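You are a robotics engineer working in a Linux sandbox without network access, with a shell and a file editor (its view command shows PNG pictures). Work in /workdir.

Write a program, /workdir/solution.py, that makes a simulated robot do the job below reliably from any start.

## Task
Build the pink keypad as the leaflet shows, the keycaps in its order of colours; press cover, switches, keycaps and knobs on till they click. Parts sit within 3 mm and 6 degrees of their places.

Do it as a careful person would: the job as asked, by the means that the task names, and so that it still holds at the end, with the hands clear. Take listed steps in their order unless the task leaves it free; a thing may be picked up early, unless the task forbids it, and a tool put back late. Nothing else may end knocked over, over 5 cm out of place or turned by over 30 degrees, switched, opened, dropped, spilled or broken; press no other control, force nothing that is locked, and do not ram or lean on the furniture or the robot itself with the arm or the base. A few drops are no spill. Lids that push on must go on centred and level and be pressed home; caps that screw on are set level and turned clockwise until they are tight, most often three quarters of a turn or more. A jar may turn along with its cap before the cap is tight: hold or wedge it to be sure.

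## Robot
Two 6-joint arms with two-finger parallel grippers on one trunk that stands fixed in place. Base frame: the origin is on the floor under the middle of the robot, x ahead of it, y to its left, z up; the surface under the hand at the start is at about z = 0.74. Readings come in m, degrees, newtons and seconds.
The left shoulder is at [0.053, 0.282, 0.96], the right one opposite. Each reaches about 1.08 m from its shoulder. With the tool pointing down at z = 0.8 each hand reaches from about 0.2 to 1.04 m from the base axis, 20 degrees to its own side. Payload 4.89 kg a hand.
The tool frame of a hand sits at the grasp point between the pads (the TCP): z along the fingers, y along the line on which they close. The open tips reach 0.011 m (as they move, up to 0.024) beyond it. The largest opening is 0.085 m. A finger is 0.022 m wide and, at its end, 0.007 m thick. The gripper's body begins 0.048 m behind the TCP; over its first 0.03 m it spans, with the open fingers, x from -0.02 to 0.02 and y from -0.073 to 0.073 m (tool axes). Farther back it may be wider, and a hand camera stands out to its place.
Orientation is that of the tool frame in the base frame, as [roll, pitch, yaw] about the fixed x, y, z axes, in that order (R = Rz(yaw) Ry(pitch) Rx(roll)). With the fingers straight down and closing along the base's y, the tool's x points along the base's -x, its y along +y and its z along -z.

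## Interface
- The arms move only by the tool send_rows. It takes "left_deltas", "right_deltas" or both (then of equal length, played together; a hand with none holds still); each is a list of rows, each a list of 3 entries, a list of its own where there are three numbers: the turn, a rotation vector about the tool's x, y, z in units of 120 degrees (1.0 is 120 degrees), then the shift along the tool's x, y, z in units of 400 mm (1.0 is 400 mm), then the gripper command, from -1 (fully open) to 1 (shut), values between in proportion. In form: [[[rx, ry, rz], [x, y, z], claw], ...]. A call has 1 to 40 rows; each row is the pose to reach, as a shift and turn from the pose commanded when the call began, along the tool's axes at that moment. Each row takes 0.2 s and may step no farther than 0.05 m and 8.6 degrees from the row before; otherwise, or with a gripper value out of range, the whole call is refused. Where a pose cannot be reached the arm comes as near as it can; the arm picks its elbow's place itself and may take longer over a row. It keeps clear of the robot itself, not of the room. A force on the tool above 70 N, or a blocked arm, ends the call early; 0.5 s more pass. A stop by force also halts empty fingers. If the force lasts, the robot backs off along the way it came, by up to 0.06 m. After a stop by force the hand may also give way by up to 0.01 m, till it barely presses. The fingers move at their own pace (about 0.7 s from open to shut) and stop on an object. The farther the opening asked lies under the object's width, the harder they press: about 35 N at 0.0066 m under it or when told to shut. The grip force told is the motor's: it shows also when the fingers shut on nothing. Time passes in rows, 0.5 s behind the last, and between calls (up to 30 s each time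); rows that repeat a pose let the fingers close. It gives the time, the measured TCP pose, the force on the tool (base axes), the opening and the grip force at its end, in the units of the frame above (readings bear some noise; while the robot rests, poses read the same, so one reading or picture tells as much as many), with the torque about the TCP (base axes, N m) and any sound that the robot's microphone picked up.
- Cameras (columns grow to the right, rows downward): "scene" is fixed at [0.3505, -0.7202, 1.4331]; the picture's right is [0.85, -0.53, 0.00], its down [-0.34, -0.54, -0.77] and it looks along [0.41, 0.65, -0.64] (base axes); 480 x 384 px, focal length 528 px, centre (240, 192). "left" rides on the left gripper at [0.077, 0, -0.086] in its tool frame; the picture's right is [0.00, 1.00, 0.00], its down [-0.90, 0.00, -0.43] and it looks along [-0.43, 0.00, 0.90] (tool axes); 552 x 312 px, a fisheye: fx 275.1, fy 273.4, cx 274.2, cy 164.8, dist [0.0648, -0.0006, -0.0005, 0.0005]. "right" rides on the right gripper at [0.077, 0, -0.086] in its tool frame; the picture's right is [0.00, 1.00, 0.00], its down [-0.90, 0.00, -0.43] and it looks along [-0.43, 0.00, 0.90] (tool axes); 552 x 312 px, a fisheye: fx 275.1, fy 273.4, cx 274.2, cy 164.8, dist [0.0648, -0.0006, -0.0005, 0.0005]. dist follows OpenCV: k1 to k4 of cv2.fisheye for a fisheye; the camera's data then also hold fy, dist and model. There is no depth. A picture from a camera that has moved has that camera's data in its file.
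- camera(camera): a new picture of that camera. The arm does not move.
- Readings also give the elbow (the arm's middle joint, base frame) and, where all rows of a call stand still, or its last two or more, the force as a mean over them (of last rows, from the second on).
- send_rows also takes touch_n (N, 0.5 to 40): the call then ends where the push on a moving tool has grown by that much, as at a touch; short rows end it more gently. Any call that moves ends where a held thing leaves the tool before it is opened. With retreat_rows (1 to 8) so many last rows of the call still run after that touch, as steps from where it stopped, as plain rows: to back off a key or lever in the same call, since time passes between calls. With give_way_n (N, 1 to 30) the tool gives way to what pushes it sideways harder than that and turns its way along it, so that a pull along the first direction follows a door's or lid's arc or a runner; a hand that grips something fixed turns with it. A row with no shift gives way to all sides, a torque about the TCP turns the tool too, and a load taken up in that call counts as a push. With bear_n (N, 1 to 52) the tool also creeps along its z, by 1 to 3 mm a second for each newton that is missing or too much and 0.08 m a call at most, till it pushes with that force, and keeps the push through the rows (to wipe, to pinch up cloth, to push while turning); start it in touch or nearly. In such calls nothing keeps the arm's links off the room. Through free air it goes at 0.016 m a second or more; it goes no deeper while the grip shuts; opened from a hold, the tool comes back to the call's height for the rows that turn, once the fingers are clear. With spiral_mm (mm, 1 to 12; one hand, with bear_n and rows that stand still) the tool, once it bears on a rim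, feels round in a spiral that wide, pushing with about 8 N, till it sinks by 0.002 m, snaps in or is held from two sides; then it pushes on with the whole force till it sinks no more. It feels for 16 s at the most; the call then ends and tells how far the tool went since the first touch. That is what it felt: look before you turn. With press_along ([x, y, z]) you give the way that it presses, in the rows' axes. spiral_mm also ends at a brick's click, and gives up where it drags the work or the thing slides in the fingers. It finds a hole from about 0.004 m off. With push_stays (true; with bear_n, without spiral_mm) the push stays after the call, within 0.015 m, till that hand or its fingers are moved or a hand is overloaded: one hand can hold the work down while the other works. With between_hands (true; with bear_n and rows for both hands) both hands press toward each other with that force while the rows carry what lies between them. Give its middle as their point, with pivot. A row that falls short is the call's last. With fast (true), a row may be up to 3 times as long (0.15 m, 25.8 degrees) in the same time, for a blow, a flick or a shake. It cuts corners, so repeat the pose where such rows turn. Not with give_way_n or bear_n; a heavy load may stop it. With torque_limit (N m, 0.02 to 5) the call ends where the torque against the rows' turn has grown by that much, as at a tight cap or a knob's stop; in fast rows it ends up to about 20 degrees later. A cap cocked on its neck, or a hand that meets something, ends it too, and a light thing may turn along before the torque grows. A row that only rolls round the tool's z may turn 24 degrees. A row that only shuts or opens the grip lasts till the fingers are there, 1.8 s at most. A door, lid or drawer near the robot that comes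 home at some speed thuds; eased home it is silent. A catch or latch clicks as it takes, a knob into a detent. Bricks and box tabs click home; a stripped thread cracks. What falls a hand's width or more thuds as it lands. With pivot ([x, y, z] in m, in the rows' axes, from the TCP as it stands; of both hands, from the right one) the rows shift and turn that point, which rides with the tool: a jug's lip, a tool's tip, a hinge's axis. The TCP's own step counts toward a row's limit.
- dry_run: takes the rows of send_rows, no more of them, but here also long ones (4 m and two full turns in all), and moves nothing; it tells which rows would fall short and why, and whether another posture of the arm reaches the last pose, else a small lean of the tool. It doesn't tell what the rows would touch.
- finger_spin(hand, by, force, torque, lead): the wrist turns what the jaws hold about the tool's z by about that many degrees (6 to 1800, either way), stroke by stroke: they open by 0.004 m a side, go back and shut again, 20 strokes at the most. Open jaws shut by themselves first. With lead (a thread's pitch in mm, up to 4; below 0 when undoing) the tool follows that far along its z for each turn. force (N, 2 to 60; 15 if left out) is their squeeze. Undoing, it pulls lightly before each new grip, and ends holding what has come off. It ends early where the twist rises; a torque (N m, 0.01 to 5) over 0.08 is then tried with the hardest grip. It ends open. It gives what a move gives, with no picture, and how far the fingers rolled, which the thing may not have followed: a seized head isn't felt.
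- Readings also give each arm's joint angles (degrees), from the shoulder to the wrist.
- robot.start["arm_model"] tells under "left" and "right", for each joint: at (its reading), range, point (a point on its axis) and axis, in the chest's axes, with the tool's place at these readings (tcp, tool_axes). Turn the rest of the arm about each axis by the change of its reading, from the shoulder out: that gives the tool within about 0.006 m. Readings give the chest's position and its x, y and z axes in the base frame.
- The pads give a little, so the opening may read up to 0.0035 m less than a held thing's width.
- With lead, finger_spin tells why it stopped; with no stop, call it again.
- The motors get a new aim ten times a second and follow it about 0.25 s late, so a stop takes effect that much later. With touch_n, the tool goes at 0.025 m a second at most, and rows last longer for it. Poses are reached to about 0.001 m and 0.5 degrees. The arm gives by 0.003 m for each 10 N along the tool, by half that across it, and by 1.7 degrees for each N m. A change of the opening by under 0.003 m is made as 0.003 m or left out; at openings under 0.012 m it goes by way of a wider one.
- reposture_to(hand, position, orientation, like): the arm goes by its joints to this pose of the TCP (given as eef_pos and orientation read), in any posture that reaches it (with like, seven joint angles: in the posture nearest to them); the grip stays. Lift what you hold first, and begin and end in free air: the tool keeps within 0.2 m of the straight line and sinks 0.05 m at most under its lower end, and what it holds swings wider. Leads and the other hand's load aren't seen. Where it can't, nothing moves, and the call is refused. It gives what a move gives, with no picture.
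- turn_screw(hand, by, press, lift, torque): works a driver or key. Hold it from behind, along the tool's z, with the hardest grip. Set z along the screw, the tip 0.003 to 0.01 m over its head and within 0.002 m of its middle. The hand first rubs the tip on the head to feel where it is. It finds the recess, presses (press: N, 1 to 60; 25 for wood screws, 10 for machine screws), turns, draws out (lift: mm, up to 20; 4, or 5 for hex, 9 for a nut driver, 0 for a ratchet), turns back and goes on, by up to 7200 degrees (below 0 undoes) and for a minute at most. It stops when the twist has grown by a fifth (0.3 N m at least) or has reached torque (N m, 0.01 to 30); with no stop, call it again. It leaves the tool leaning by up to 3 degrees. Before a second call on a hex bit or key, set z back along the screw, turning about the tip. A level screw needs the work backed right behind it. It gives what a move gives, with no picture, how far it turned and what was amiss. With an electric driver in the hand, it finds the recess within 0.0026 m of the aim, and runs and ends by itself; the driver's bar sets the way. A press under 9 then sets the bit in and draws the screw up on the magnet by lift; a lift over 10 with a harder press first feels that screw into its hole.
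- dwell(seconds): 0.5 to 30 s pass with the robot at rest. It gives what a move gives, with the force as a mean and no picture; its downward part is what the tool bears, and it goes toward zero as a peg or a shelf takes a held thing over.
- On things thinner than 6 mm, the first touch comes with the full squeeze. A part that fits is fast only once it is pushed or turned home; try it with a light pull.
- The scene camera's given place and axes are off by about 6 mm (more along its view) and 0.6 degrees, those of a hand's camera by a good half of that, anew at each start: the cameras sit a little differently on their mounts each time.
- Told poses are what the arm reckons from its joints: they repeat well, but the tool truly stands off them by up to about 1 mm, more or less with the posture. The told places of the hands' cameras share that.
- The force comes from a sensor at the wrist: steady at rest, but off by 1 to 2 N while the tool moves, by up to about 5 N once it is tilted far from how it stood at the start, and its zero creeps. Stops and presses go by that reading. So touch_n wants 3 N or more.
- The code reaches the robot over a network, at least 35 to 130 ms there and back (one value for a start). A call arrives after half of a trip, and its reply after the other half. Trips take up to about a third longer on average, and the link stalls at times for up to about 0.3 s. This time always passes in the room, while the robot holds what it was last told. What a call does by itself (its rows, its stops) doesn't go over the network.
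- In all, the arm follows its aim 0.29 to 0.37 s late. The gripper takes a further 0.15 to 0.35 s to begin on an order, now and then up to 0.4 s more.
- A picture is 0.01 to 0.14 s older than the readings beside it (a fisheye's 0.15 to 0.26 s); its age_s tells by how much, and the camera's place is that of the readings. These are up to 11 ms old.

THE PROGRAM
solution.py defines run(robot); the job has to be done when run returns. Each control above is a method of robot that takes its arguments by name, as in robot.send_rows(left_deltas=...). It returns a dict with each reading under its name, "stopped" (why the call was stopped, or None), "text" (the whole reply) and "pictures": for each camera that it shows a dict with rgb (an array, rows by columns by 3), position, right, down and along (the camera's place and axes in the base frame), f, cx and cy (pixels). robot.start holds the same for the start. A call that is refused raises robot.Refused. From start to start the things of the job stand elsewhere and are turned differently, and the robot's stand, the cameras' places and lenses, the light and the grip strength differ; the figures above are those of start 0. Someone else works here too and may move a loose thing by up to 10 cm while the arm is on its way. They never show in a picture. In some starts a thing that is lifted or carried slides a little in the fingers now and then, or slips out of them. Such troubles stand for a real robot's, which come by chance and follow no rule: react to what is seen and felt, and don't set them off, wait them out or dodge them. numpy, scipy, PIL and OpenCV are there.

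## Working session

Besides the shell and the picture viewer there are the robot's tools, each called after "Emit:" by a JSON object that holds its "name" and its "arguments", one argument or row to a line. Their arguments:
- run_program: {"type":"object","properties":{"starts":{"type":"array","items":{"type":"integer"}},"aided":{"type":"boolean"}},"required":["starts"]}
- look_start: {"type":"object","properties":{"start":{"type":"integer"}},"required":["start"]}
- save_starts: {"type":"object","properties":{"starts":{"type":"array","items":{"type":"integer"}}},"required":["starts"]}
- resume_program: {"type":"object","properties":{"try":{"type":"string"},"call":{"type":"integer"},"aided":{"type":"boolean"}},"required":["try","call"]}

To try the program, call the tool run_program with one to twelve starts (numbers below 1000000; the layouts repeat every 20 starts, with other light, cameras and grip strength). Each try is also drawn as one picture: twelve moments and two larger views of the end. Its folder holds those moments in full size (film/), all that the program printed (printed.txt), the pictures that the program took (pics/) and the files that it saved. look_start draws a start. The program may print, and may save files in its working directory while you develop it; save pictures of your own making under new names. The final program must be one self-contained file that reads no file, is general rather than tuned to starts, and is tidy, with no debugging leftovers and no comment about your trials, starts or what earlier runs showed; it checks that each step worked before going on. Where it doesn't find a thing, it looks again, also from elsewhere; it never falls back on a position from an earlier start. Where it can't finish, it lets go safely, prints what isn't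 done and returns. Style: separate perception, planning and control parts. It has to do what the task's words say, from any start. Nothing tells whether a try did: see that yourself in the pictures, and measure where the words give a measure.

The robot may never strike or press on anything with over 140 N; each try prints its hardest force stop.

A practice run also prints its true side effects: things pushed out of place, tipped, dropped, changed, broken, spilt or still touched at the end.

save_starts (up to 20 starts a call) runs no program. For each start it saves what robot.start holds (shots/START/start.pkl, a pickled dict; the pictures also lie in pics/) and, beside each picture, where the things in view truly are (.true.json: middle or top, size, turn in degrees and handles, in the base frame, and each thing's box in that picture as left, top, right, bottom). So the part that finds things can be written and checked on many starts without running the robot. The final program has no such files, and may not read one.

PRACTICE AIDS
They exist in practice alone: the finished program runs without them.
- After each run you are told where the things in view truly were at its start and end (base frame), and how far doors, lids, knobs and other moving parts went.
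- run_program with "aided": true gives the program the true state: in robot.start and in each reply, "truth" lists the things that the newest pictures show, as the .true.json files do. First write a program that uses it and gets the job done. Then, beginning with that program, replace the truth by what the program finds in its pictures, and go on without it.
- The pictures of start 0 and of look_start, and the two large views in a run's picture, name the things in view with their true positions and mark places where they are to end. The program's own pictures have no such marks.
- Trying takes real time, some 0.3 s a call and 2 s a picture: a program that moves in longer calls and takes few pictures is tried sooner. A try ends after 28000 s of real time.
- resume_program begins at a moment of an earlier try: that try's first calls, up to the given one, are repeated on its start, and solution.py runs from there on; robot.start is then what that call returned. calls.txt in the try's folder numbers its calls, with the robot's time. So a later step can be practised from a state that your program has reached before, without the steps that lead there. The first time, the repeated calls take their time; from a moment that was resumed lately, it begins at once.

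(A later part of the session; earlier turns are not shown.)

```bash
cd /workdir && cat src/00_head.py src/10_geometry.py src/20_models.py src/30_view.py src/40_fit.py
```

```text
"""Builds the pink keypad: battery, board, cover, six switches, six keycaps and two knobs.

The right hand's camera surveys the table, reads the order of colours off the leaflet and measures
each part and its seat by fitting edge models. Each part is then picked, checked in the fingers,
lowered till it touches and, where it clicks, pressed till the click is heard.
"""
import itertools
from collections import Counter
from contextlib import suppress
from dataclasses import dataclass, field, replace
from functools import cache, cached_property

import cv2
import numpy as np
from numpy.linalg import inv, norm
from scipy.ndimage import minimum_filter1d
from scipy.optimize import least_squares
from scipy.spatial.transform import Rotation


# ---------------------------------------------------------------------------------------------
# Geometry: millimetres and degrees throughout; a pose is a 4 x 4 matrix
# ---------------------------------------------------------------------------------------------

def pose(position=(0, 0, 0), rotation=np.eye(3)):
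    matrix = np.eye(4)
    matrix[:3, :3], matrix[:3, 3] = rotation, position
    return matrix


def shift(x=0.0, y=0.0, z=0.0):
    return pose((x, y, z))


def turn(x=0.0, y=0.0, z=0.0):
    """The pose turned by this rotation vector."""
    return pose(rotation=Rotation.from_rotvec([x, y, z], degrees=True).as_matrix())


def twist(step):
    return shift(*step[:3]) @ turn(*step[3:])


def flat(x, y, z, yaw):
    return shift(x, y, z) @ turn(z=yaw)


def apply(frame, points):
    return np.asarray(points, float) @ frame[:3, :3].T + frame[:3, 3]


def apply_each(frames, points):
    """The points in each of these frames, indexed by frame and then by point."""
    return points @ frames[:, :3, :3].transpose(0, 2, 1) + frames[:, None, :3, 3]


def place(frame):
    return frame[:3, 3]


def rotation_vector(frame):
    return Rotation.from_matrix(frame[:3, :3]).as_rotvec(degrees=True)


def yaw_of(frame):
    return np.degrees(np.arctan2(frame[1, 0], frame[0, 0]))


def tilt_of(frame):
    """The angle between the frame's z and straight up."""
    return np.degrees(np.arccos(np.clip(frame[2, 2], -1, 1)))


def wrap(angle, period=360.0):
    return (angle + period / 2) % period - period / 2


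def apart(a, b):
    """Level distance between two poses."""
    return np.hypot(*(a[:2, 3] - b[:2, 3]))


def alike(a, b):
    """Whether two poses of the tool put its fingers in about the same places."""
    return apart(a, b) < 25 and abs(wrap(yaw_of(a) - yaw_of(b), 180)) < 25


def box_corners(x, y, z):
    return np.array(list(itertools.product(x, y, z)), float)


# ---------------------------------------------------------------------------------------------
# The kit: each part's frame lies in the middle of its foot, with x along its length
# ---------------------------------------------------------------------------------------------
# An edge model has a row for each sample: the point, the level direction out of the material,
# and the height of the wall that hangs from the edge (below 0) or stands on it (above 0).
# Samples with the wall OUTLINE count only where they lie on the model's outline.
OUTLINE = 99.0


def oblong(half_x, half_y, z, wall=0.0, corner=1.5, spacing=3.0):
    rows = []
    for sign in (-1, 1):
        for x in np.linspace(-1, 1, max(3, int(2 * half_x / spacing))) * (half_x - corner):
            rows.append((x, sign * half_y, z, 0, sign, 0, wall))
        for y in np.linspace(-1, 1, max(3, int(2 * half_y / spacing))) * (half_y - corner):
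            rows.append((sign * half_x, y, z, sign, 0, 0, wall))
    return np.array(rows, float)


def circle(radius, z, wall=0.0, count=32):
    angles = np.arange(count) * 2 * np.pi / count
    return np.array([(radius * c, radius * s, z, c, s, 0, wall)
                     for c, s in zip(np.cos(angles), np.sin(angles))])


def drum(radius, height):
    return np.vstack([circle(radius, z, count=16)[:, :3] for z in (0, height)])


def hollow(edges):
    return edges * [1, 1, 1, -1, -1, -1, 1]


def moved(edges, frame):
    return np.column_stack([apply(frame, edges[:, :3]), edges[:, 3:6] @ frame[:3, :3].T, edges[:, 6]])


KEY_PLACES = (-55, -33, -11, 11, 33, 55)
KNOB_PLACES = (-83, 83)
COLOURS = ('white', 'yellow', 'teal', 'purple', 'red', 'green')
TAB = np.array([(x, y, 7) for x in range(-83, -67, 3) for y in (-28.5, -29.5)])
SOCKET = np.array([(x, y, 3) for x in range(-4, 5, 2) for y in (15, 18)])

CASE_SHELL = np.vstack([oblong(104, 26, 11.8, -9.6, 8, 5), oblong(104, 26, 2.2, 9.6, 8, 5)])
CASE_INSIDE = np.vstack(
    [hollow(oblong(98.8, 21, 13.7, -8.9, 6, 5)), hollow(oblong(98.8, 21, 4.8, 8.9, 6, 5))]
    + [moved(circle(3.45, 16.2, count=12), shift(x, y)) for x in (-66, 66) for y in (-13, 13)])
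BATTERY_EDGES = np.vstack([oblong(27.8, 9, 10.5, -10.5, 2, 2), oblong(27.8, 9, 0, 10.5, 2, 2)]
                          + [[(x, y, 10.5, 1, 0, 0, 0)] for x in (-8.65, 8.65) for y in range(-7, 8, 2)])
BOARD_EDGES = np.vstack(
    [oblong(96, 20, 1.5, -1.5, 4, 4), moved(oblong(6, 3.5, 0, -2.2), shift(0, 16.5, 3.7))]
    + [moved(oblong(6, 6, 6.7, -5.2), shift(x)) for x in KNOB_PLACES]
    + [moved(circle(1.87, 1.5, count=8), shift(x, 13)) for x in (-66, 66)])
COVER_RIM = oblong(104, 26, 11, -11, 8, 4)
KEY_HOLE = hollow(oblong(6.9, 6.9, 11, -1.5, 2, 2.5))
KNOB_HOLE = hollow(oblong(6.7, 6.7, 11, -1.5, 2, 2.5))
COVER_EDGES = np.vstack([COVER_RIM] + [moved(KEY_HOLE, shift(x)) for x in KEY_PLACES]
                        + [moved(KNOB_HOLE, shift(x)) for x in KNOB_PLACES])
STEM = circle(2.65, 15.3, -3.8, 16)
SWITCH_STEPS = ((6.7, 0), (7.8, 4.8), (7.8, 6), (7.2, 11.5))
SWITCH_EDGES = np.vstack([oblong(half, half, z, OUTLINE, 1, 1.5) for half, z in SWITCH_STEPS] + [STEM])
SEATED_SWITCH = np.vstack([oblong(7.8, 7.8, 4.8, 6.7), oblong(7.2, 7.2, 11.5, -6.7), STEM])
KEYCAP_EDGES = np.vstack([circle(9, 10, -10, 40), circle(9, 0, 10, 40)])
KNOB_EDGES = circle(9.4, 15, count=40)


# A part's signs tell it in a chart of colour labels. Each names some labels, a patch of the part's
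# frame, and the shares of that patch with these labels that speak against it and for it.
UNSEEN, TABLE, WHITE, DARK, RED, PURPLE, BLUE, TEAL, GREEN, YELLOW, OTHER = range(11)
SOLID = tuple(range(WHITE, OTHER + 1))
PALE = (WHITE, RED)
LABEL_OF = dict(zip(COLOURS, (WHITE, YELLOW, TEAL, PURPLE, RED, GREEN)))


def patch(half_x, half_y, at=(0,)):
    return lambda x, y: np.any([(abs(x - middle) < half_x) & (abs(y) < half_y) for middle in at], axis=0)


def border(half_x, half_y):
    return lambda x, y: patch(half_x + 6, half_y + 6)(x, y) & ~patch(half_x, half_y)(x, y)


def ring(inner, outer):
    return lambda x, y: (inner <= np.hypot(x, y)) & (np.hypot(x, y) < outer)


@dataclass(frozen=True, eq=False)
class Part:
    name: str
    edges: np.ndarray
    signs: tuple
    size: tuple                 # half length, half width, height
    period: float               # it looks the same again after this turn; 0 if it is round
    face: float = 9.0           # height of most of what shows from above
    hull: np.ndarray = None     # for a small part: the corners of its body,
    labels: tuple = ()          # its colours,
    rests: tuple = ()           # the tilts about its x at which it can come to rest,
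    mark: tuple = ()            # and its mark: height, the way it faces, the least cosine at which it shows

    @property
    def long(self):
        return self.size[0] > 50

    @property
    def middle(self):
        return np.array([0, 0, self.size[2] / 2])

    @property
    def corners(self):
        return box_corners((-self.size[0], self.size[0]), (-self.size[1], self.size[1]), (0, self.size[2]))

    @property
    def body(self):
        """Points that bound the part closely, with the stem of a switch."""
        return self.corners if self.long else np.vstack([self.hull, drum(2.6, self.size[2])])


ALONE = ((TABLE,), ring(14, 19), 0.1, 1)
HOLES = patch(4.5, 4.5, KEY_PLACES + KNOB_PLACES)

CASE = Part('case', np.vstack([CASE_SHELL, CASE_INSIDE]), size=(104, 26, 14), period=180,
            signs=((PALE, patch(102, 24), 0.4, 1), ((RED,), patch(102, 24), 0, 0.5), (PALE, HOLES, 0.4, 0.9),
                   (PALE, border(105, 28), 0.8, 0)))
FILLED_CASE_SIGNS = ((SOLID, patch(102, 24), 0.6, 1), (PALE, border(97, 19), 0.2, 0.7), (SOLID, border(108, 34), 0.8, 0))
BATTERY = Part('battery', BATTERY_EDGES, size=(27.8, 9, 10.5), period=180,
               signs=(((YELLOW,), patch(7, 7), 0, 0.7), ((WHITE, DARK), patch(8, 8, (-19, 19)), 0.2, 1),
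                      ((WHITE, DARK, YELLOW), border(29, 11), 0.8, 0)),
               hull=box_corners((-27.8, 27.8), (-9, 9), (0, 10.5)), labels=(WHITE, DARK, YELLOW),
               rests=(0, 90, 180), mark=(10.5, 1, 0.3))
BOARD = Part('board', BOARD_EDGES, size=(96, 20, 20), period=180, face=4,
             signs=(((BLUE,), patch(95, 19), 0.1, 0.8), (SOLID, patch(95, 19), 0.5, 1),
                    ((BLUE,), border(98, 22), 0.5, 0)))
COVER = Part('cover', COVER_EDGES, size=(104, 26, 11), period=180,
             signs=((PALE, patch(102, 24), 0.2, 0.85), ((WHITE,), patch(102, 24), 0, 0.3), (PALE, HOLES, 0.9, 0),
                    (PALE, border(105, 28), 0.8, 0)))
SWITCH = Part('switch', SWITCH_EDGES, size=(7.8, 7.8, 15.3), period=90,
              signs=((SOLID, ring(0, 7.5), 0.4, 1), ((RED,), ring(0, 8), 0, 0.1), ((RED,), ring(0, 8), 0.85, 0.55),
                     ((WHITE, DARK, RED), ring(0, 7.5), 0.4, 0.8), ALONE),
              hull=np.vstack([box_corners((-half, half), (-half, half), (z,)) for half, z in SWITCH_STEPS]),
              labels=(DARK,), rests=(0, 76, 99, 136, 180), mark=(14.2, 1, -0.3))
KEYCAPS = {colour: Part(colour + ' keycap', KEYCAP_EDGES, size=(9, 9, 10), period=0,
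                        signs=(((LABEL_OF[colour],), ring(0, 8), 0.3, 1), ALONE),
                        hull=drum(9, 10), labels=(LABEL_OF[colour],), rests=(0, 90, 180), mark=(0, -1, 0.3))
           for colour in COLOURS}
KNOB = Part('knob', KNOB_EDGES, size=(10, 10, 15), period=0, face=14,
            signs=(((WHITE, DARK), ring(0, 8), 0.3, 1), ((RED,), ring(0, 8), 0.08, 0.02), ALONE),
            hull=drum(9.8, 15), labels=(WHITE, DARK), rests=(0, 90, 180), mark=(0, -1, 0.3))

RIVALS = {KNOB: KEYCAPS['white'], KEYCAPS['white']: KNOB}

# ---------------------------------------------------------------------------------------------
# Perception: pictures
# ---------------------------------------------------------------------------------------------

CAMERA_DRAWN = shift(76.8, 0, -85.8) @ turn(y=-25.46) @ turn(z=90)

HUES = ((-25, RED), (35, PURPLE), (85, BLUE), (150, TEAL), (200, GREEN), (257, YELLOW), (297, OTHER))
GREY_FROM_TABLE = np.array([0.22, 0.12])


def fingertip(opening):
    """How far the fingertips reach beyond the TCP at this opening."""
    return np.sqrt(57 ** 2 - (opening / 2 - 6) ** 2) - 32.8


def finger_blocks(opening):
    """Corners of the blocks that make up the fingers, in the tool frame."""
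    inner, tip = opening / 2, fingertip(opening) - 2.4
    blocks = [box_corners((-11, 11), (inner, inner + 7), (tip - 40, tip)),
              box_corners((-7, 7), (inner + 6, inner + 13), (tip - 45, tip - 8)),
              np.vstack([box_corners((-18, 18), (inner, inner + 17), (tip - 38,)),
                         box_corners((-15, 15), (inner + 37,), (tip - 50,)),
                         box_corners((-18, 18), (inner, inner + 45), (tip - 75,))])]
    return blocks + [block * [1, -1, 1] for block in blocks]


@dataclass
class Mount:
    """Where a hand's camera sits on its tool, and how many pixels off that may be."""
    camera: np.ndarray = field(default_factory=CAMERA_DRAWN.copy)
    doubt: int = 16


class View:
    """A fisheye picture with the tool's pose, the opening and the corners of what the hand holds."""

    def __init__(self, picture, tool, opening, mount, load=None):
        self.rgb, self.tool, self.opening, self.mount, self.load = picture['rgb'], tool, opening, mount, load
        self.focal = np.array([picture['f'], picture['fy']])
        self.middle = np.array([picture['cx'], picture['cy']])
        self.lens = np.r_[np.asarray(picture['dist'])[::-1], 1]

    @property
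    def camera(self):
        return self.tool @ self.mount.camera

    def project(self, points, camera=None):
        local = apply(inv(self.camera if camera is None else camera), points)
        radius = norm(local[..., :2], axis=-1) + 1e-9
        angle = np.arctan2(radius, local[..., 2])
        stretch = angle * np.polyval(self.lens, angle ** 2) / radius
        return self.middle + self.focal * local[..., :2] * stretch[..., None]

    def mask(self, blocks):
        """The pixels that these convex blocks cover."""
        mask = np.zeros(self.rgb.shape[:2], np.uint8)
        for block in blocks:
            cv2.fillConvexPoly(mask, cv2.convexHull(self.project(block).round().astype(np.int32)), 1)
        return mask

    def clear(self, with_load=True):
        """The pixels that neither the fingers nor, if so asked, their load hide."""
        blocks = finger_blocks(self.opening) + ([self.load] if with_load and self.load is not None else [])
        hidden = self.mask([apply(self.tool, block) for block in blocks])
        return 1 - cv2.dilate(hidden, np.ones((2 * self.mount.doubt + 1,) * 2, np.uint8))

    @staticmethod
    def sample(image, pixels, method=cv2.INTER_NEAREST, border=cv2.BORDER_CONSTANT):
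        grid = pixels.astype(np.float32).reshape(len(pixels), -1, 2)
        values = cv2.remap(image, grid, None, method, borderMode=border)
        return values.reshape(pixels.shape[:-1] + image.shape[2:])

    @cached_property
    def smooth(self):
        return cv2.GaussianBlur(self.rgb.astype(np.float32), (0, 0), 0.6)

    @cached_property
    def tones(self):
        """Red and blue against green, counted from grey, and the brightness against the table's."""
        level = np.log(cv2.GaussianBlur(self.smooth, (0, 0), 0.6) + 8)
        tones = level - level[..., 1:2] * np.float32([1, 0, 1])
        tones = tones[..., [0, 2, 1]]
        some = tones[:200:4, ::4].reshape(-1, 3)
        greenish = some[(some[:, 0] + some[:, 1] < -0.25) & (some[:, 0] < -0.08)]
        table = np.median(greenish if len(greenish) else some, axis=0)
        return (tones - table - np.r_[GREY_FROM_TABLE, 0]).astype(np.float32)

    @cached_property
    def labels(self):
        red, blue, light = np.moveaxis(self.tones, -1, 0)
        hue = (np.degrees(np.arctan2(blue, red)) - HUES[0][0]) % 360 + HUES[0][0]
        labels = np.array([label for _, label in HUES], np.uint8)[np.digitize(hue, [h for h, _ in HUES]) - 1]
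        grey = np.hypot(red, blue) < 0.14
        labels[grey] = np.where(light[grey] > -0.12, WHITE, DARK)
        labels[np.hypot(red + GREY_FROM_TABLE[0], blue + GREY_FROM_TABLE[1]) < 0.115] = TABLE
        return labels

    def chart(self, points, slant=58, hiding=()):
        """The labels at these points; unseen where hidden or more than slant degrees from below the camera."""
        labels = self.sample(self.labels * self.clear() * (1 - self.mask(hiding)), self.project(points))
        sight = points - place(self.camera)
        return labels * (-sight[..., 2] > norm(sight, axis=-1) * np.cos(np.radians(slant)))


def grid(xs, ys, z):
    """Level points, indexed by x and then by y."""
    return np.stack(np.meshgrid(xs, ys, [z], indexing='ij'), -1)[:, :, 0].astype(float)


# ---------------------------------------------------------------------------------------------
# Perception: fitting edge models
# ---------------------------------------------------------------------------------------------

PROFILE_STEP = 0.25


@dataclass
class Fit:
    pose: np.ndarray
    quality: float = 0.0
    points: np.ndarray = field(default_factory=lambda: np.zeros((0, 3)))


def visible_edges(view, edges, frame, clear):
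    """The samples that show as a clean edge: their points, pixels and normals in the picture."""
    points, outward = apply(frame, edges[:, :3]), edges[:, 3:6] @ frame[:3, :3].T
    wall, up = edges[:, 6], frame[:3, 2]
    pixels = view.project(points)
    along = view.project(points + 0.1 * np.cross(up, outward)) - pixels
    normals = along[:, ::-1] * [1, -1] / (norm(along, axis=1, keepdims=True) + 1e-9)
    band = abs(((view.project(points + wall[:, None] * up) - pixels) * normals).sum(1))
    facing = ((place(view.camera) - points) * outward).sum(1) > 0
    clean = facing & (band > 2.5) | (wall <= 0) & (~facing | (band < 1.0))
    outline = wall == OUTLINE
    if outline.any():
        hull = cv2.convexHull(pixels[outline].astype(np.float32))
        clean[outline] = [cv2.pointPolygonTest(hull, tuple(pixel), True) < 0.1 for pixel in pixels[outline]]
    inside = ((pixels > 3) & (pixels < np.array(clear.shape[::-1]) - 4)).all(1)
    use = clean & inside & (view.sample(clear, pixels) > 0)
    return edges[use, :3], pixels[use], normals[use]


def edge_profiles(view, pixels, normals, reach):
    """The contrast across each sample, from -reach to reach pixels along its normal."""
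    offsets = np.arange(-reach - 0.5, reach + 0.51, PROFILE_STEP)
    lines = pixels[:, None] + offsets[:, None] * normals[:, None]
    aside = normals[:, None, ::-1] * [1, -1]
    colour = sum(view.sample(view.smooth, lines + k * aside, cv2.INTER_CUBIC, cv2.BORDER_REPLICATE)
                 for k in (-1, 0, 1)) / 3
    return norm(colour[:, 4:] - colour[:, :-4], axis=2), colour[:, 2:-2].mean(2)


def measure_edges(views, clears, edges, frame, reach):
    """For all views together: the points, their contrast and brightness profiles, and how far
    each point shifts along its normal for each of the pose's six steps."""
    found = []
    for view, clear in zip(views, clears):
        points, pixels, normals = visible_edges(view, edges, frame, clear)
        if len(points):
            slopes = [((view.project(apply(frame @ twist(step), points)) - pixels) * normals).sum(1) / 0.1
                      for step in 0.1 * np.eye(6)]
            found.append((points, *edge_profiles(view, pixels, normals, reach), np.transpose(slopes)))
    return [np.concatenate(column) for column in zip(*found)]


def best_step(contrast, brightness, slopes, spread):
    """The step within the spread that lays the most samples on edges, by a narrowing random search."""
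    relative = contrast / (brightness + 40)
    evidence = (relative / (relative + 0.08)).astype(np.float32)
    first = np.arange(len(evidence)) * evidence.shape[1]
    random = np.random.default_rng(0)
    steps = random.uniform(-1, 1, (3000, 6)) * spread
    for blur, scatter in ((6, 0.25), (4, 0.12), (3, 0.06), (2, 0.03), (1, 0.0)):
        table = cv2.GaussianBlur(evidence, (0, 1), blur, sigmaY=0.1).ravel()
        index = steps @ slopes.T / PROFILE_STEP + evidence.shape[1] / 2
        scores = table[first + index.clip(0, evidence.shape[1] - 1).astype(int)].sum(1)
        best = steps[np.argsort(-scores)[:40]]
        children = best.repeat(25, 0) + random.normal(size=(1000, 6)) * spread * scatter
        steps = np.vstack([best, children.clip(-spread, spread)])
    return steps[0]


def fit_edges(views, edges, guess, spread, doubt, hiding=(), held=False):
    """Fit a model to the views. Its pose is sought within spread of the guess and then polished,
    with doubt as the guess's standard error; both are three shifts and three turns in the part's
    frame. Blocks in hiding stand in front of the model."""
    spread, doubt = np.array(spread, float), np.array(doubt, float)
    clears = [view.clear(not held) * (1 - view.mask(hiding)) for view in views]
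    step = np.zeros(6)
    for share in (1.0, 0.3):
        probe = measure_edges(views, clears, edges, guess @ twist(step), 1)
        if not probe:
            return Fit(guess)
        reach = int(min(50, (abs(probe[3]) @ spread).max() * share + 3))
        step += best_step(*measure_edges(views, clears, edges, guess @ twist(step), reach)[1:], spread * share)
    for reach in (2.0, 1.5, 1.5):
        found = measure_edges(views, clears, edges, guess @ twist(step), reach)
        if not found or len(found[0]) < 12:
            return Fit(guess)
        points, contrast, brightness, slopes = found
        rows, peak = np.arange(len(points)), contrast[:, 1:-1].argmax(1) + 1
        before, top, after = (contrast[rows, peak + k] for k in (-1, 0, 1))
        offsets = (peak + (0.5 * (before - after) / (before - 2 * top + after - 1e-6)).clip(-1, 1)) * PROFILE_STEP - reach
        strong = (top >= np.maximum(before, after)) & (top > 0.035 * (brightness[rows, peak] + 40))
        change = np.zeros(6)
        for _ in range(5):
            weights = strong / (0.35 ** 2 + (offsets - slopes @ change) ** 2)
            change = np.linalg.solve(slopes.T * weights @ slopes + np.diag(doubt ** -2.0),
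                                     slopes.T * weights @ offsets - step / doubt ** 2)
        step += change
    matched = strong & (abs(offsets - slopes @ change) < 0.8)
    return Fit(guess @ twist(step), matched.mean(), points[matched])
```

```bash
cd /workdir && cat src/50_find.py src/52_fallen.py src/55_leaflet.py; cat build.sh; cat dev/inject.py; ls dev; ls
```

```text
# ---------------------------------------------------------------------------------------------
# Perception: finding things
# ---------------------------------------------------------------------------------------------

WORK_AREA = ((240, 1120), (-660, 480))
WEAKEST_SIGHTING = 0.2


@cache
def kernel_of(region, reach, cell, yaw):
    steps = np.arange(-int(reach / cell), int(reach / cell) + 1) * cell
    local = apply(turn(z=-yaw), grid(steps, steps, 0))
    kernel = region(local[..., 0], local[..., 1]).astype(np.float32)
    return kernel / kernel.sum()


def sightings(view, part, table):
    """Where the view seems to show the part lying on the table: (score, pose), best first."""
    cell = 4.0 if part.long else 2.0 if part.period == 180 else 1.5
    points = grid(*(np.arange(low, high, 10) for low, high in WORK_AREA), table + part.face)
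    shown = points[view.chart(points) != UNSEEN]
    if not len(shown):
        return []
    xs, ys = (np.arange(low - 10, high + 10, cell) for low, high in zip(shown.min(0)[:2], shown.max(0)))
    points = grid(xs, ys, table + part.face)
    labels = view.chart(points)
    masks = [np.isin(labels, sign[0]).astype(np.float32) for sign in part.signs]
    reach = max(19, np.hypot(part.size[0] + 8, part.size[1] + 8))
    best, best_yaw = np.zeros(labels.shape, np.float32), np.zeros(labels.shape)
    for yaw in np.arange(0, 180, 5 if part.long else 12) if part.period == 180 else (0,):
        score = np.ones_like(best)
        for mask, (_, region, against, towards) in zip(masks, part.signs):
            share = cv2.filter2D(mask, -1, kernel_of(region, reach, cell, yaw), borderType=cv2.BORDER_CONSTANT)
            score *= ((share - against) / (towards - against)).clip(0, 1)
            if score.max() < WEAKEST_SIGHTING:
                break
        score = cv2.GaussianBlur(score, (0, 0), 0.6)
        best_yaw[score > best] = yaw
        best = np.maximum(best, score)
    sight = points - place(view.camera)
    best *= (-sight[..., 2] / norm(sight, axis=-1)) ** 0.2
    found = []
    while best.max() > WEAKEST_SIGHTING and len(found) < 12:
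        i, j = np.unravel_index(best.argmax(), best.shape)
        found.append((float(best[i, j]), flat(xs[i], ys[j], table, best_yaw[i, j])))
        cv2.circle(best, (int(j), int(i)), int((part.size[0] + 6) / cell), 0, -1)
    return found


def distinct(found, distance):
    """Of these (score, pose), those with no better one within the distance, best first."""
    kept = []
    for score, where in sorted(found, key=lambda pair: -pair[0]):
        if all(apart(where, other) > distance for _, other in kept):
            kept.append((score, where))
    return kept


def candidates(views, part, table):
    """The sightings of all views, merged: (score, pose), best first."""
    return distinct([pair for view in views for pair in sightings(view, part, table)], part.size[0] + 6)


def fit_lying(views, part, guess, slack=4.0):
    """Fit a part that lies flat near the guess; one whose signs show no turn is tried at several."""
    swing = {0: 0, 90: 12, 180: 4 if part.long else 10}[part.period]
    fits = [fit_edges(views, part.edges, guess @ turn(z=yaw), (slack, slack, 0, 0, 0, swing),
                      (9, 9, 0.5, 0.2, 0.2, 20 if swing else 0.01))
            for yaw in ((0, 22.5, 45, 67.5) if part.period == 90 else (0,))]
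    return max(fits, key=lambda fit: fit.quality)


def best_views(views, where):
    """The four nearest views, those that show this pose before the others."""
    def remoteness(view):
        shown = view.sample(view.clear(), view.project(place(where)[None]))[0]
        return apart(view.camera, where) + 500 * (not shown)

    return sorted(views, key=remoteness)[:4]


def fit_resting(views, part, guess, thorough):
    """Fit a long part that lies flat on the table or, if thorough, may rest on other things."""
    views, fits = best_views(views, guess), []
    ways = itertools.product((0, 20, -20), (2, 17), (0, 5, -5, 12, -12), (0, 10, -10, 22, -22))
    for along, height, pitch, roll in ways if thorough else [next(ways)]:
        rise = np.sin(np.radians([abs(pitch), abs(roll)])) @ part.size[:2]
        fits.append(fit_edges(views, part.edges, guess @ shift(along, 0, height + rise) @ turn(roll, pitch),
                              (10, 8, 8, 7, 4, 4), (20, 20, 20, 20, 20, 20)))
        best = max(fits, key=lambda fit: fit.quality)
        if best.quality > 0.9 - 0.003 * len(fits):
            break
    turned = part is BOARD and mark_contrast(views, best.pose, SOCKET) < 0
    return refit(views, part, best.pose @ turn(z=180 * turned))


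def mark_contrast(views, frame, mark):
    """How much brighter the mark's points are than their like after a half turn of the frame."""
    means = []
    for points in (apply(frame, mark), apply(frame @ turn(z=180), mark)):
        pixels = [view.project(points) for view in views]
        seen = np.concatenate([view.sample(view.tones, where)[view.sample(view.clear(), where) > 0, 2]
                               for view, where in zip(views, pixels)])
        means.append(seen.mean() if len(seen) else 0.0)
    return means[0] - means[1]


def refit(views, part, guess):
    """Fit a part whose pose is known to a few millimetres; only a long one may have left the level."""
    if part.long:
        return fit_edges(views, part.edges, guess, (4, 4, 3, 3, 1.5, 2), (9, 9, 3, 3, 3, 9))
    swing = 4 if part.period else 0
    return fit_edges(views, part.edges, guess, (3, 3, 0, 0, 0, swing), (9, 9, 0.2, 0.2, 0.2, 5 * swing + 0.01))


def close_estimate(view, part, guess, table):
    """The pose of the part in a view from close above the guess, or None."""
    if part.long:
        fit = refit([view], part, guess)
        return fit.pose if fit.quality > 0.5 else None
    near = [where for _, where in sightings(view, part, table) if apart(where, guess) < 15]
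    if not near:
        return None
    fit = fit_lying([view], part, near[0])
    least = max(0.65, fit_lying([view], RIVALS[part], near[0]).quality) if part in RIVALS else 0.4
    return flat(*place(fit.pose), yaw_of(fit.pose)) if fit.quality >= least else None


def fit_laid(views, part, seat):
    """Fit a part that was laid into its seat. Also returns how far its worst corner is from there."""
    fit = fit_edges(views, part.edges, seat, (5, 5, 4, 6, 3, 4), (9, 9, 3, 3, 3, 9))
    corners = part.corners * (1, 1, 0)
    return fit, norm(apply(fit.pose, corners) - apply(seat, corners), axis=1).max()


def shows(views, part, where):
    """Whether a round part shows at this pose, by its outline and its colour."""
    top = apply(where, grid(range(-4, 5, 2), range(-4, 5, 2), part.size[2]))
    coloured = max(np.isin(view.chart(top), part.signs[0][0]).mean() for view in views)
    fit = refit(views, part, where)
    return coloured > 0.5 and fit.quality > 0.3 and apart(fit.pose, where) < 2.5


def fit_held(view, part, held):
    """Fit the part in the fingers; the pose is in the tool's frame."""
    spread, doubt = (((3, 3, 3, 3, 3, 3), (3, 3, 3, 3, 3, 3)) if part.long
                     else ((3, 1, 0, 0, 0, 0), (3, 0.5, 0.1, 0.1, 0.1, 0.1)))
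    fit = fit_edges([view], part.edges, view.tool @ held, spread, doubt, held=True)
    return replace(fit, pose=inv(view.tool) @ fit.pose)


def calibrate(views, part, guess):
    """Find the camera's place on the tool from views of one part, and return the part's pose.
    None if the views disagree."""
    mount, where = views[0].mount, guess

    def misses(x, pairs):
        camera, frame = CAMERA_DRAWN @ twist(x[:6]), guess @ twist(x[6:])
        return [view.project(apply(frame, fit.points), view.tool @ camera) - pixels for view, fit, pixels in pairs]

    x = np.zeros(12)
    for slack in (11, 4, 2):
        fits = [fit_edges([view], part.edges, where, slack * np.array([1, 1, 0.7, 0, 0, 0.4]), (9, 9, 9, 1, 1, 9))
                for view in views]
        pairs = [(view, fit, view.project(apply(fit.pose, fit.points)))
                 for view, fit in zip(views, fits) if fit.quality > 0.4 and len(fit.points) > 40]
        if len(pairs) < 4:
            return None
        x = least_squares(lambda x: np.r_[np.vstack(misses(x, pairs)).ravel(), x[:6] / (4, 4, 4, 0.5, 0.5, 0.5)],
                          x, loss='cauchy', f_scale=slack / 3).x
        mount.camera, where = CAMERA_DRAWN @ twist(x[:6]), guess @ twist(x[6:])
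    agreeing = sum(np.median(norm(miss, axis=1)) < 1.5 for miss in misses(x, pairs))
    if agreeing < 0.75 * len(views):
        mount.camera = CAMERA_DRAWN.copy()
        return None
    mount.doubt = 2
    return where



# ---------------------------------------------------------------------------------------------
# Perception: small parts that have fallen and may lie any way up
# ---------------------------------------------------------------------------------------------

BEARINGS = circle(1, 0, count=16)[:, :2]
MARK_POINTS = np.vstack([(0, 0, 0), circle(1.2, 0, count=4)[:, :3], circle(6, 0, count=7)[:, :3]])
BLOB, BLOB_HALO = ring(0, 5), ring(14, 19)
# For each round of the search: the gap for the score, the share of the scatter, how many poses are kept.
FALLEN_SEARCH = ((0.3, 1, 300), (0.25, 0.6, 150), (0.2, 0.4, 100), (0.15, 0.25, 50), (0.12, 0.12, 30), (0.12, 0, 1))


class Clues:
    """What one view says about a small part's pose: by its outline, its colour and its mark,
    which is the switch's red stem, the battery's yellow band or the dark hole in a foot."""

    def __init__(self, view, part):
        def share(labels):
            return cv2.GaussianBlur(np.isin(view.labels, labels).astype(np.float32), (0, 0), 1)

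        self.view, self.part, self.tint = view, part, share(RED if part is SWITCH else YELLOW)
        self.image = np.dstack([np.log(view.smooth + 25), share(part.labels) * view.clear()])

    def outline(self, frames):
        """Points on the outline of the part at each of these poses, their weights and the outline's middle."""
        hull = apply_each(frames, self.part.hull)
        if self.part is KNOB:   # its lower half mirrors the table
            highest = np.take_along_axis(hull, hull[..., 2:].argmax(1)[:, None], 1)
            hull = np.where(hull[..., 2:] > hull[..., 2:].mean(1, keepdims=True) - 2, hull, highest)
        pixels = self.view.project(hull)
        corners = np.take_along_axis(pixels, (pixels @ BEARINGS.T).argmax(1)[..., None], 1)
        sides = np.roll(corners, -1, 1) - corners
        points = np.hstack([corners + share * sides for share in (0.17, 0.5, 0.83)])
        weights = np.tile(norm(sides, axis=2), 3)
        return points, weights / weights.sum(1, keepdims=True), corners.mean(1, keepdims=True)

    def mark(self, frames):
        """Above 0 where the mark shows as it should, below 0 where it is missing, 0 where it faces away."""
        height, facing, steepest = self.part.mark
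        points = apply_each(frames, MARK_POINTS + (0, 0, height))
        sight = place(self.view.camera) - points[:, 0]
        shown = facing * (sight * frames[:, :3, 2]).sum(1) / norm(sight, axis=1) > steepest
        pixels = self.view.project(points)
        if self.part in (SWITCH, BATTERY):
            return shown * (View.sample(self.tint, pixels[:, 0], cv2.INTER_LINEAR) - 0.35)
        light = View.sample(self.view.tones, pixels, cv2.INTER_LINEAR)[..., 2]
        return shown * (((np.median(light[:, 5:], axis=1) - light[:, :5].min(1)) / 0.3).clip(0, 1) - 0.35)

    def score(self, frames, gap):
        """How well each pose's outline parts the part's colour, gap inside it, from something else gap outside."""
        points, weights, middle = self.outline(frames)
        core, inside, outside = (View.sample(self.image, middle + scale * (points - middle), cv2.INTER_LINEAR)
                                 for scale in (0.5, 1 - gap, 1 + gap))
        contrast = norm((inside - outside)[..., :3], axis=2)
        edge = contrast / (contrast + 0.15) * (0.4 + 0.6 * inside[..., 3]) * (1 - 0.4 * outside[..., 3])
        score = (edge * weights).sum(1) * (0.3 + 0.7 * (core[..., 3] * weights).sum(1))
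        return score * (1 + 0.4 * self.mark(frames))


def resting(part, states):
    """Poses for rows of: x and y of the part's middle, the height of its lowest point, yaw, tilt and spin."""
    rotations = Rotation.from_euler('ZXZ', states[:, 3:], degrees=True).as_matrix()
    frames = np.tile(np.eye(4), (len(states), 1, 1))
    frames[:, :3, :3] = rotations
    frames[:, :2, 3] = states[:, :2] - rotations[:, :2] @ part.middle
    frames[:, 2, 3] = states[:, 2] - (rotations[:, 2] @ part.body.T).min(1)
    return frames


def fit_fallen(views, part, spots, loose=False, others=(), upright=True):
    """The best pose of a part that rests near one of these spots, in one of its usual ways or, if loose,
    anyhow. It is not sought at the points in others, and counts as upright only if its edges show just so."""
    rests = part.rests if upright else part.rests[1:]
    clues = [Clues(view, part) for view in views]

    def score(frames):
        free = (norm(apply_each(frames, [part.middle]) - np.reshape(others, (-1, 3)), axis=2) > 12.5).all(1)
        return free * np.mean([clue.score(frames, gap) for clue in clues], axis=0)

    random = np.random.default_rng(0)
    count = max(6000, 24 * len(spots))
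    states = np.column_stack([spots[np.arange(count) % len(spots)], random.uniform(0, 360, count),
                              random.choice(rests, count), np.zeros(count)])
    scatter = np.array([3, 3, 3 * loose, 25, 20 * loose, 20 * loose])
    for gap, share, kept in FALLEN_SEARCH:
        scores = np.concatenate([score(batch) for batch in np.array_split(resting(part, states), count // 2000)])
        best = states[np.argsort(-scores)[:kept]]
        children = best.repeat(10, 0) + random.normal(size=(10 * kept, 6)) * scatter * share
        children[::5, 4] = random.choice(rests, 2 * kept)
        children[1::5, 3] += 180
        states = np.vstack([best, children])
    where = resting(part, best)[0]
    if not loose and tilt_of(where) < 1 and fit_lying(views, part, where).quality < (0.75 if part is KNOB else 0.5):
        return fit_fallen(views, part, spots, loose, others, upright=False)
    return Fit(where, scores.max())


def label_share(views, points, labels, hiding=(), veto=True):
    """For each point, about the share of the views that show one of the labels; NaN if none
    shows the point and, with veto, 0 if one shows the bare table."""
    charts = np.array([view.chart(points, hiding=hiding) for view in views])
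    shown = (charts != UNSEEN).sum(0)
    share = np.isin(charts, labels).sum(0) / (shown + 0.5) * ((charts != TABLE).all(0) | (not veto))
    return np.where(shown, share, np.nan)


@dataclass
class Past:
    """The first views of the table, and the (part, pose) of all that was taken from it since."""
    views: list
    emptied: list = field(default_factory=list)

    def share(self, points, labels, veto=True):
        """The share of those views that show one of the labels at each point, on something that is still there."""
        share = np.nan_to_num(label_share(self.views, points, labels, veto=veto), nan=1)
        for gone, where in self.emptied:
            share[(abs(apply(inv(where), points)[..., :2]) < np.add(gone.size[:2], 8)).all(-1)] = 0
        return share

    def explains(self, part, where):
        """Whether what looks like a white part at this pose was there all along."""
        middle = apply(where, part.middle).reshape(1, 1, 3)
        return part in RIVALS and self.share(middle, part.labels, veto=False).item() > 0.5


def strays(views, past, part, terrain, keypad):
    """Where a small part's colour shows anew, likeliest first. The part may lie on the table, on a flat
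    thing or, if it isn't grey, beside the mat; the keypad, given as its corners, is left out."""
    cell, found = 2, []
    for floor in (terrain.table, terrain.table + 11):
        points = grid(*(np.arange(low, high, cell) for low, high in WORK_AREA), floor + 6)
        old = cv2.dilate(past.share(points, part.labels), np.ones((3, 3)))
        new = np.nan_to_num(label_share(views, points, part.labels, [keypad]) - 2 * old).clip(0)
        core, halo = (cv2.filter2D(new, -1, kernel_of(region, 20, cell, 0)) for region in (BLOB, BLOB_HALO))
        score = core - halo
        peaks = (score > 0.2) & (score == cv2.dilate(score, np.ones((13, 13))))
        found += [(value, shift(x, y, floor)) for value, (x, y, _) in zip(score[peaks], points[peaks])]
    beyond = 0 if {WHITE, DARK} & set(part.labels) else 250
    places = [where for _, where in distinct(found, part.size[0] + 6)
              if terrain.holds(where, beyond) and not past.explains(part, where)]
    return sorted(places, key=lambda where: not terrain.holds(where))


# ---------------------------------------------------------------------------------------------
# Perception: the leaflet
# ---------------------------------------------------------------------------------------------

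def colour_dots(view):
    """The small, strongly coloured spots on paper: their pixels and their colours."""
    vivid = (norm(view.tones[..., :2], axis=2) > 0.3) & (view.clear() > 0)
    paper = cv2.blur((view.labels == WHITE).astype(np.float32), (41, 41)) > 0.2
    pixels, colours = [], []
    for colour in COLOURS[1:]:
        mask = (vivid & paper & (view.labels == LABEL_OF[colour])).astype(np.uint8)
        _, _, stats, middles = cv2.connectedComponentsWithStats(cv2.erode(mask, np.ones((2, 2), np.uint8)))
        dots = middles[1:][(stats[1:, 4] >= 5) & (stats[1:, 2:4].max(1) < 25)] - 0.5
        pixels += list(dots)
        colours += [colour] * len(dots)
    return np.array(pixels), colours


def keycap_rows(view):
    """Every way to read a row of dots as six keycaps: the colours, the first one's pixel, the pitch."""
    pixels, colours = colour_dots(view)
    for first, last in itertools.permutations(pixels, 2):
        for before, gaps in ((0, 5), (0, 4), (1, 4)):
            pitch = (last - first) / gaps
            slots = first + (np.arange(6)[:, None] - before) * pitch
            distances = norm(slots[:, None] - pixels, axis=2)
            row = tuple(colours[d.argmin()] if d.min() < 0.3 * norm(pitch) else 'white' for d in distances)
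            if 6 < norm(pitch) < 30 and len(set(row)) == 6:
                yield row, slots[0], pitch


def read_order(views):
    """The keycaps' colours from the end with the black tab on; None if the views leave it in doubt."""
    votes = Counter()
    for view in views:
        light = (view.smooth.max(2) + 1) * view.clear()
        for row, first, pitch in keycap_rows(view):
            spots = grid(-0.93 + np.array([-1.3, -0.2, 0.2, 1.3]), np.linspace(0.8, 1.5, 8), 0)[..., :2]
            seen = view.sample(light, first + spots @ [pitch, pitch[::-1] * [-1, 1]])
            if seen.all():
                votes[row] += max(0, 0.7 - (seen[1:3].max(0) / seen[[0, 3]].min(0)).min())
    (row, best), (_, second) = (votes.most_common(2) + [(None, 0)] * 2)[:2]
    return row if best > 0.25 + 3 * second else None


class Terrain:
    """How much room there is on the table, and where the leaflets stand, which lean back from their feet."""
    CELL = 5
    SLOPE = 2.3

    def __init__(self, views, table):
        self.table = table
        xs, self.ys = (np.arange(low, high, self.CELL) for low, high in WORK_AREA)
        self.points = grid(xs, self.ys, table)
        bare = np.any([view.chart(self.points, slant=68) == TABLE for view in views], axis=0)
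        _, regions = cv2.connectedComponents(np.uint8(bare), connectivity=4)
        bare = regions == np.bincount(regions[bare]).argmax()
        block = np.ones((150 // self.CELL + 1, 70 // self.CELL + 1), np.uint8)
        standing = (cv2.morphologyEx(np.uint8(~bare), cv2.MORPH_OPEN, block) > 0) & (bare.cumsum(0) > 20)
        standing[-1] = True
        self.feet = xs[standing.argmax(0)]
        self.outline = cv2.convexHull(np.float32(self.points[bare][:, :2]))
        self.free = bare
        for view in views:
            self.note(view)

    def note(self, view):
        self.free &= view.chart(self.points, slant=42) <= TABLE

    @property
    def room(self):
        return self.CELL * cv2.distanceTransform(np.uint8(self.free), cv2.DIST_L2, 5)

    def room_at(self, points):
        return View.sample(self.room, (points - self.points[0, 0])[:, 1::-1] / self.CELL)

    def foot(self, y, width):
        """The nearest x at which something tall stands within width of these y."""
        return np.interp(y, self.ys, minimum_filter1d(self.feet, 2 * width // self.CELL + 1))

    def holds(self, where, beyond=0):
        """Whether this pose lies over the table's mat, or at most so far beyond it, and clear of the leaflets."""
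        x, y, _ = place(where)
        return cv2.pointPolygonTest(self.outline, (x, y), True) > -beyond and x < self.foot(y, 5) + 10

    def intrusion(self, points):
        """How far these points reach into a margin round the leaflets, from the front or from the side."""
        x, y, z = np.reshape(points, (-1, 3)).T
        reach = np.where(z < self.table + 300, x + 12 - (z - self.table) / self.SLOPE, 0)
        depths = [min(most, (reach - self.foot(y, width)).max()) for width, most in ((0, np.inf), (5, 10), (10, 5))]
        return max(0.0, *depths)


def taken(views, points):
    """For each point, whether none of the views looks through it onto the bare table."""
    points = np.reshape(points, (1, -1, 3))
    return ~np.any([view.chart(points, slant=75) == TABLE for view in views], axis=0)[0]
#!/bin/bash
# build.sh [dev] [extra.py]
cd /workdir; cat src/*.py > solution.py
if [ "$1" = dev ]; then python3 - <<P
h=open('dev/harness.py').read().replace('#SPIES',open('dev/spies.py').read()+(open('$2').read() if '$2' else ''))
open('solution.py','a').write(h)
P
fi
python3 -c "import solution" && wc -l solution.py
RNG = [None]; PLAN = {}
_travel = Builder.travel
def _travel2(self, goal, rest=3):
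    arm = self.arm
    if RNG[0] is None:
        RNG[0] = np.random.default_rng(int(arm.robot.start['pictures']['right']['f'] * 1000) + SEED)
    rng = RNG[0]; caller = sys._getframe(2).f_code.co_name if sys._getframe(1).f_code.co_name == 'look_from' else sys._getframe(1).f_code.co_name
    if caller == '<listcomp>': caller = sys._getframe(3).f_code.co_name
    if arm.load is not None and caller in ('line_up', 'catches') and not PLAN.get((len(self.done), self.handled.part.name)):
        kind = self.handled.part.name.split()[-1]
        if rng.random() < CHANCE[kind]:
            PLAN[len(self.done), self.handled.part.name] = True
            poses = route(arm.aim, goal, self.terrain, arm.load)
            k = len(poses) if rng.random() < .4 else rng.integers(1, len(poses) + 1)
            if k > 2: arm.follow(poses[:k - 2], 0)
            load, arm.load = arm.load, None
            arm.set_opening(arm.opening + 25); arm.follow((poses[max(0, k - 2):] + [poses[-1]] * 5)[:5], 0)
            arm.parted = arm.tool; say('!! INJECT', kind)
            raise Mishap('injected')
    _travel(self, goal, rest)
Builder.travel = _travel2
base.py
base2.py
c1.py
cal.pkl
cal0.pkl
cal2.pkl
col.py
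data.py
drops.py
e1.py
e2.py
e3.py
e4.py
e5.py
e6.py
e7.py
e8.py
e9.py
ed.py
g1.py
g2.py
g3.py
g4.py
g5.py
g6.py
geo.py
harness.py
inject.py
k1.py
k2.py
lib.py
rep.py
restore.py
resume.py
resume_t.py
slides.py
spies.py
t.py
t1.py
t2.py
t3.py
t4.py
t5.py
t6.py
t7.py
t8.py
x1.py
x2.py
x3.py
x4.py
y1.py
y2.py
y3.py
y4.py
z1.py
z10.py
z2.py
z3.py
z4.py
z5.py
z6.py
z7.py
z8.py
z9.py
build.sh
dev
last.sh
montage.py
pics
resume.sh
runs
shots
shots.sh
show.sh
solution.py
src
start0
trace.txt
v.py
viz
```

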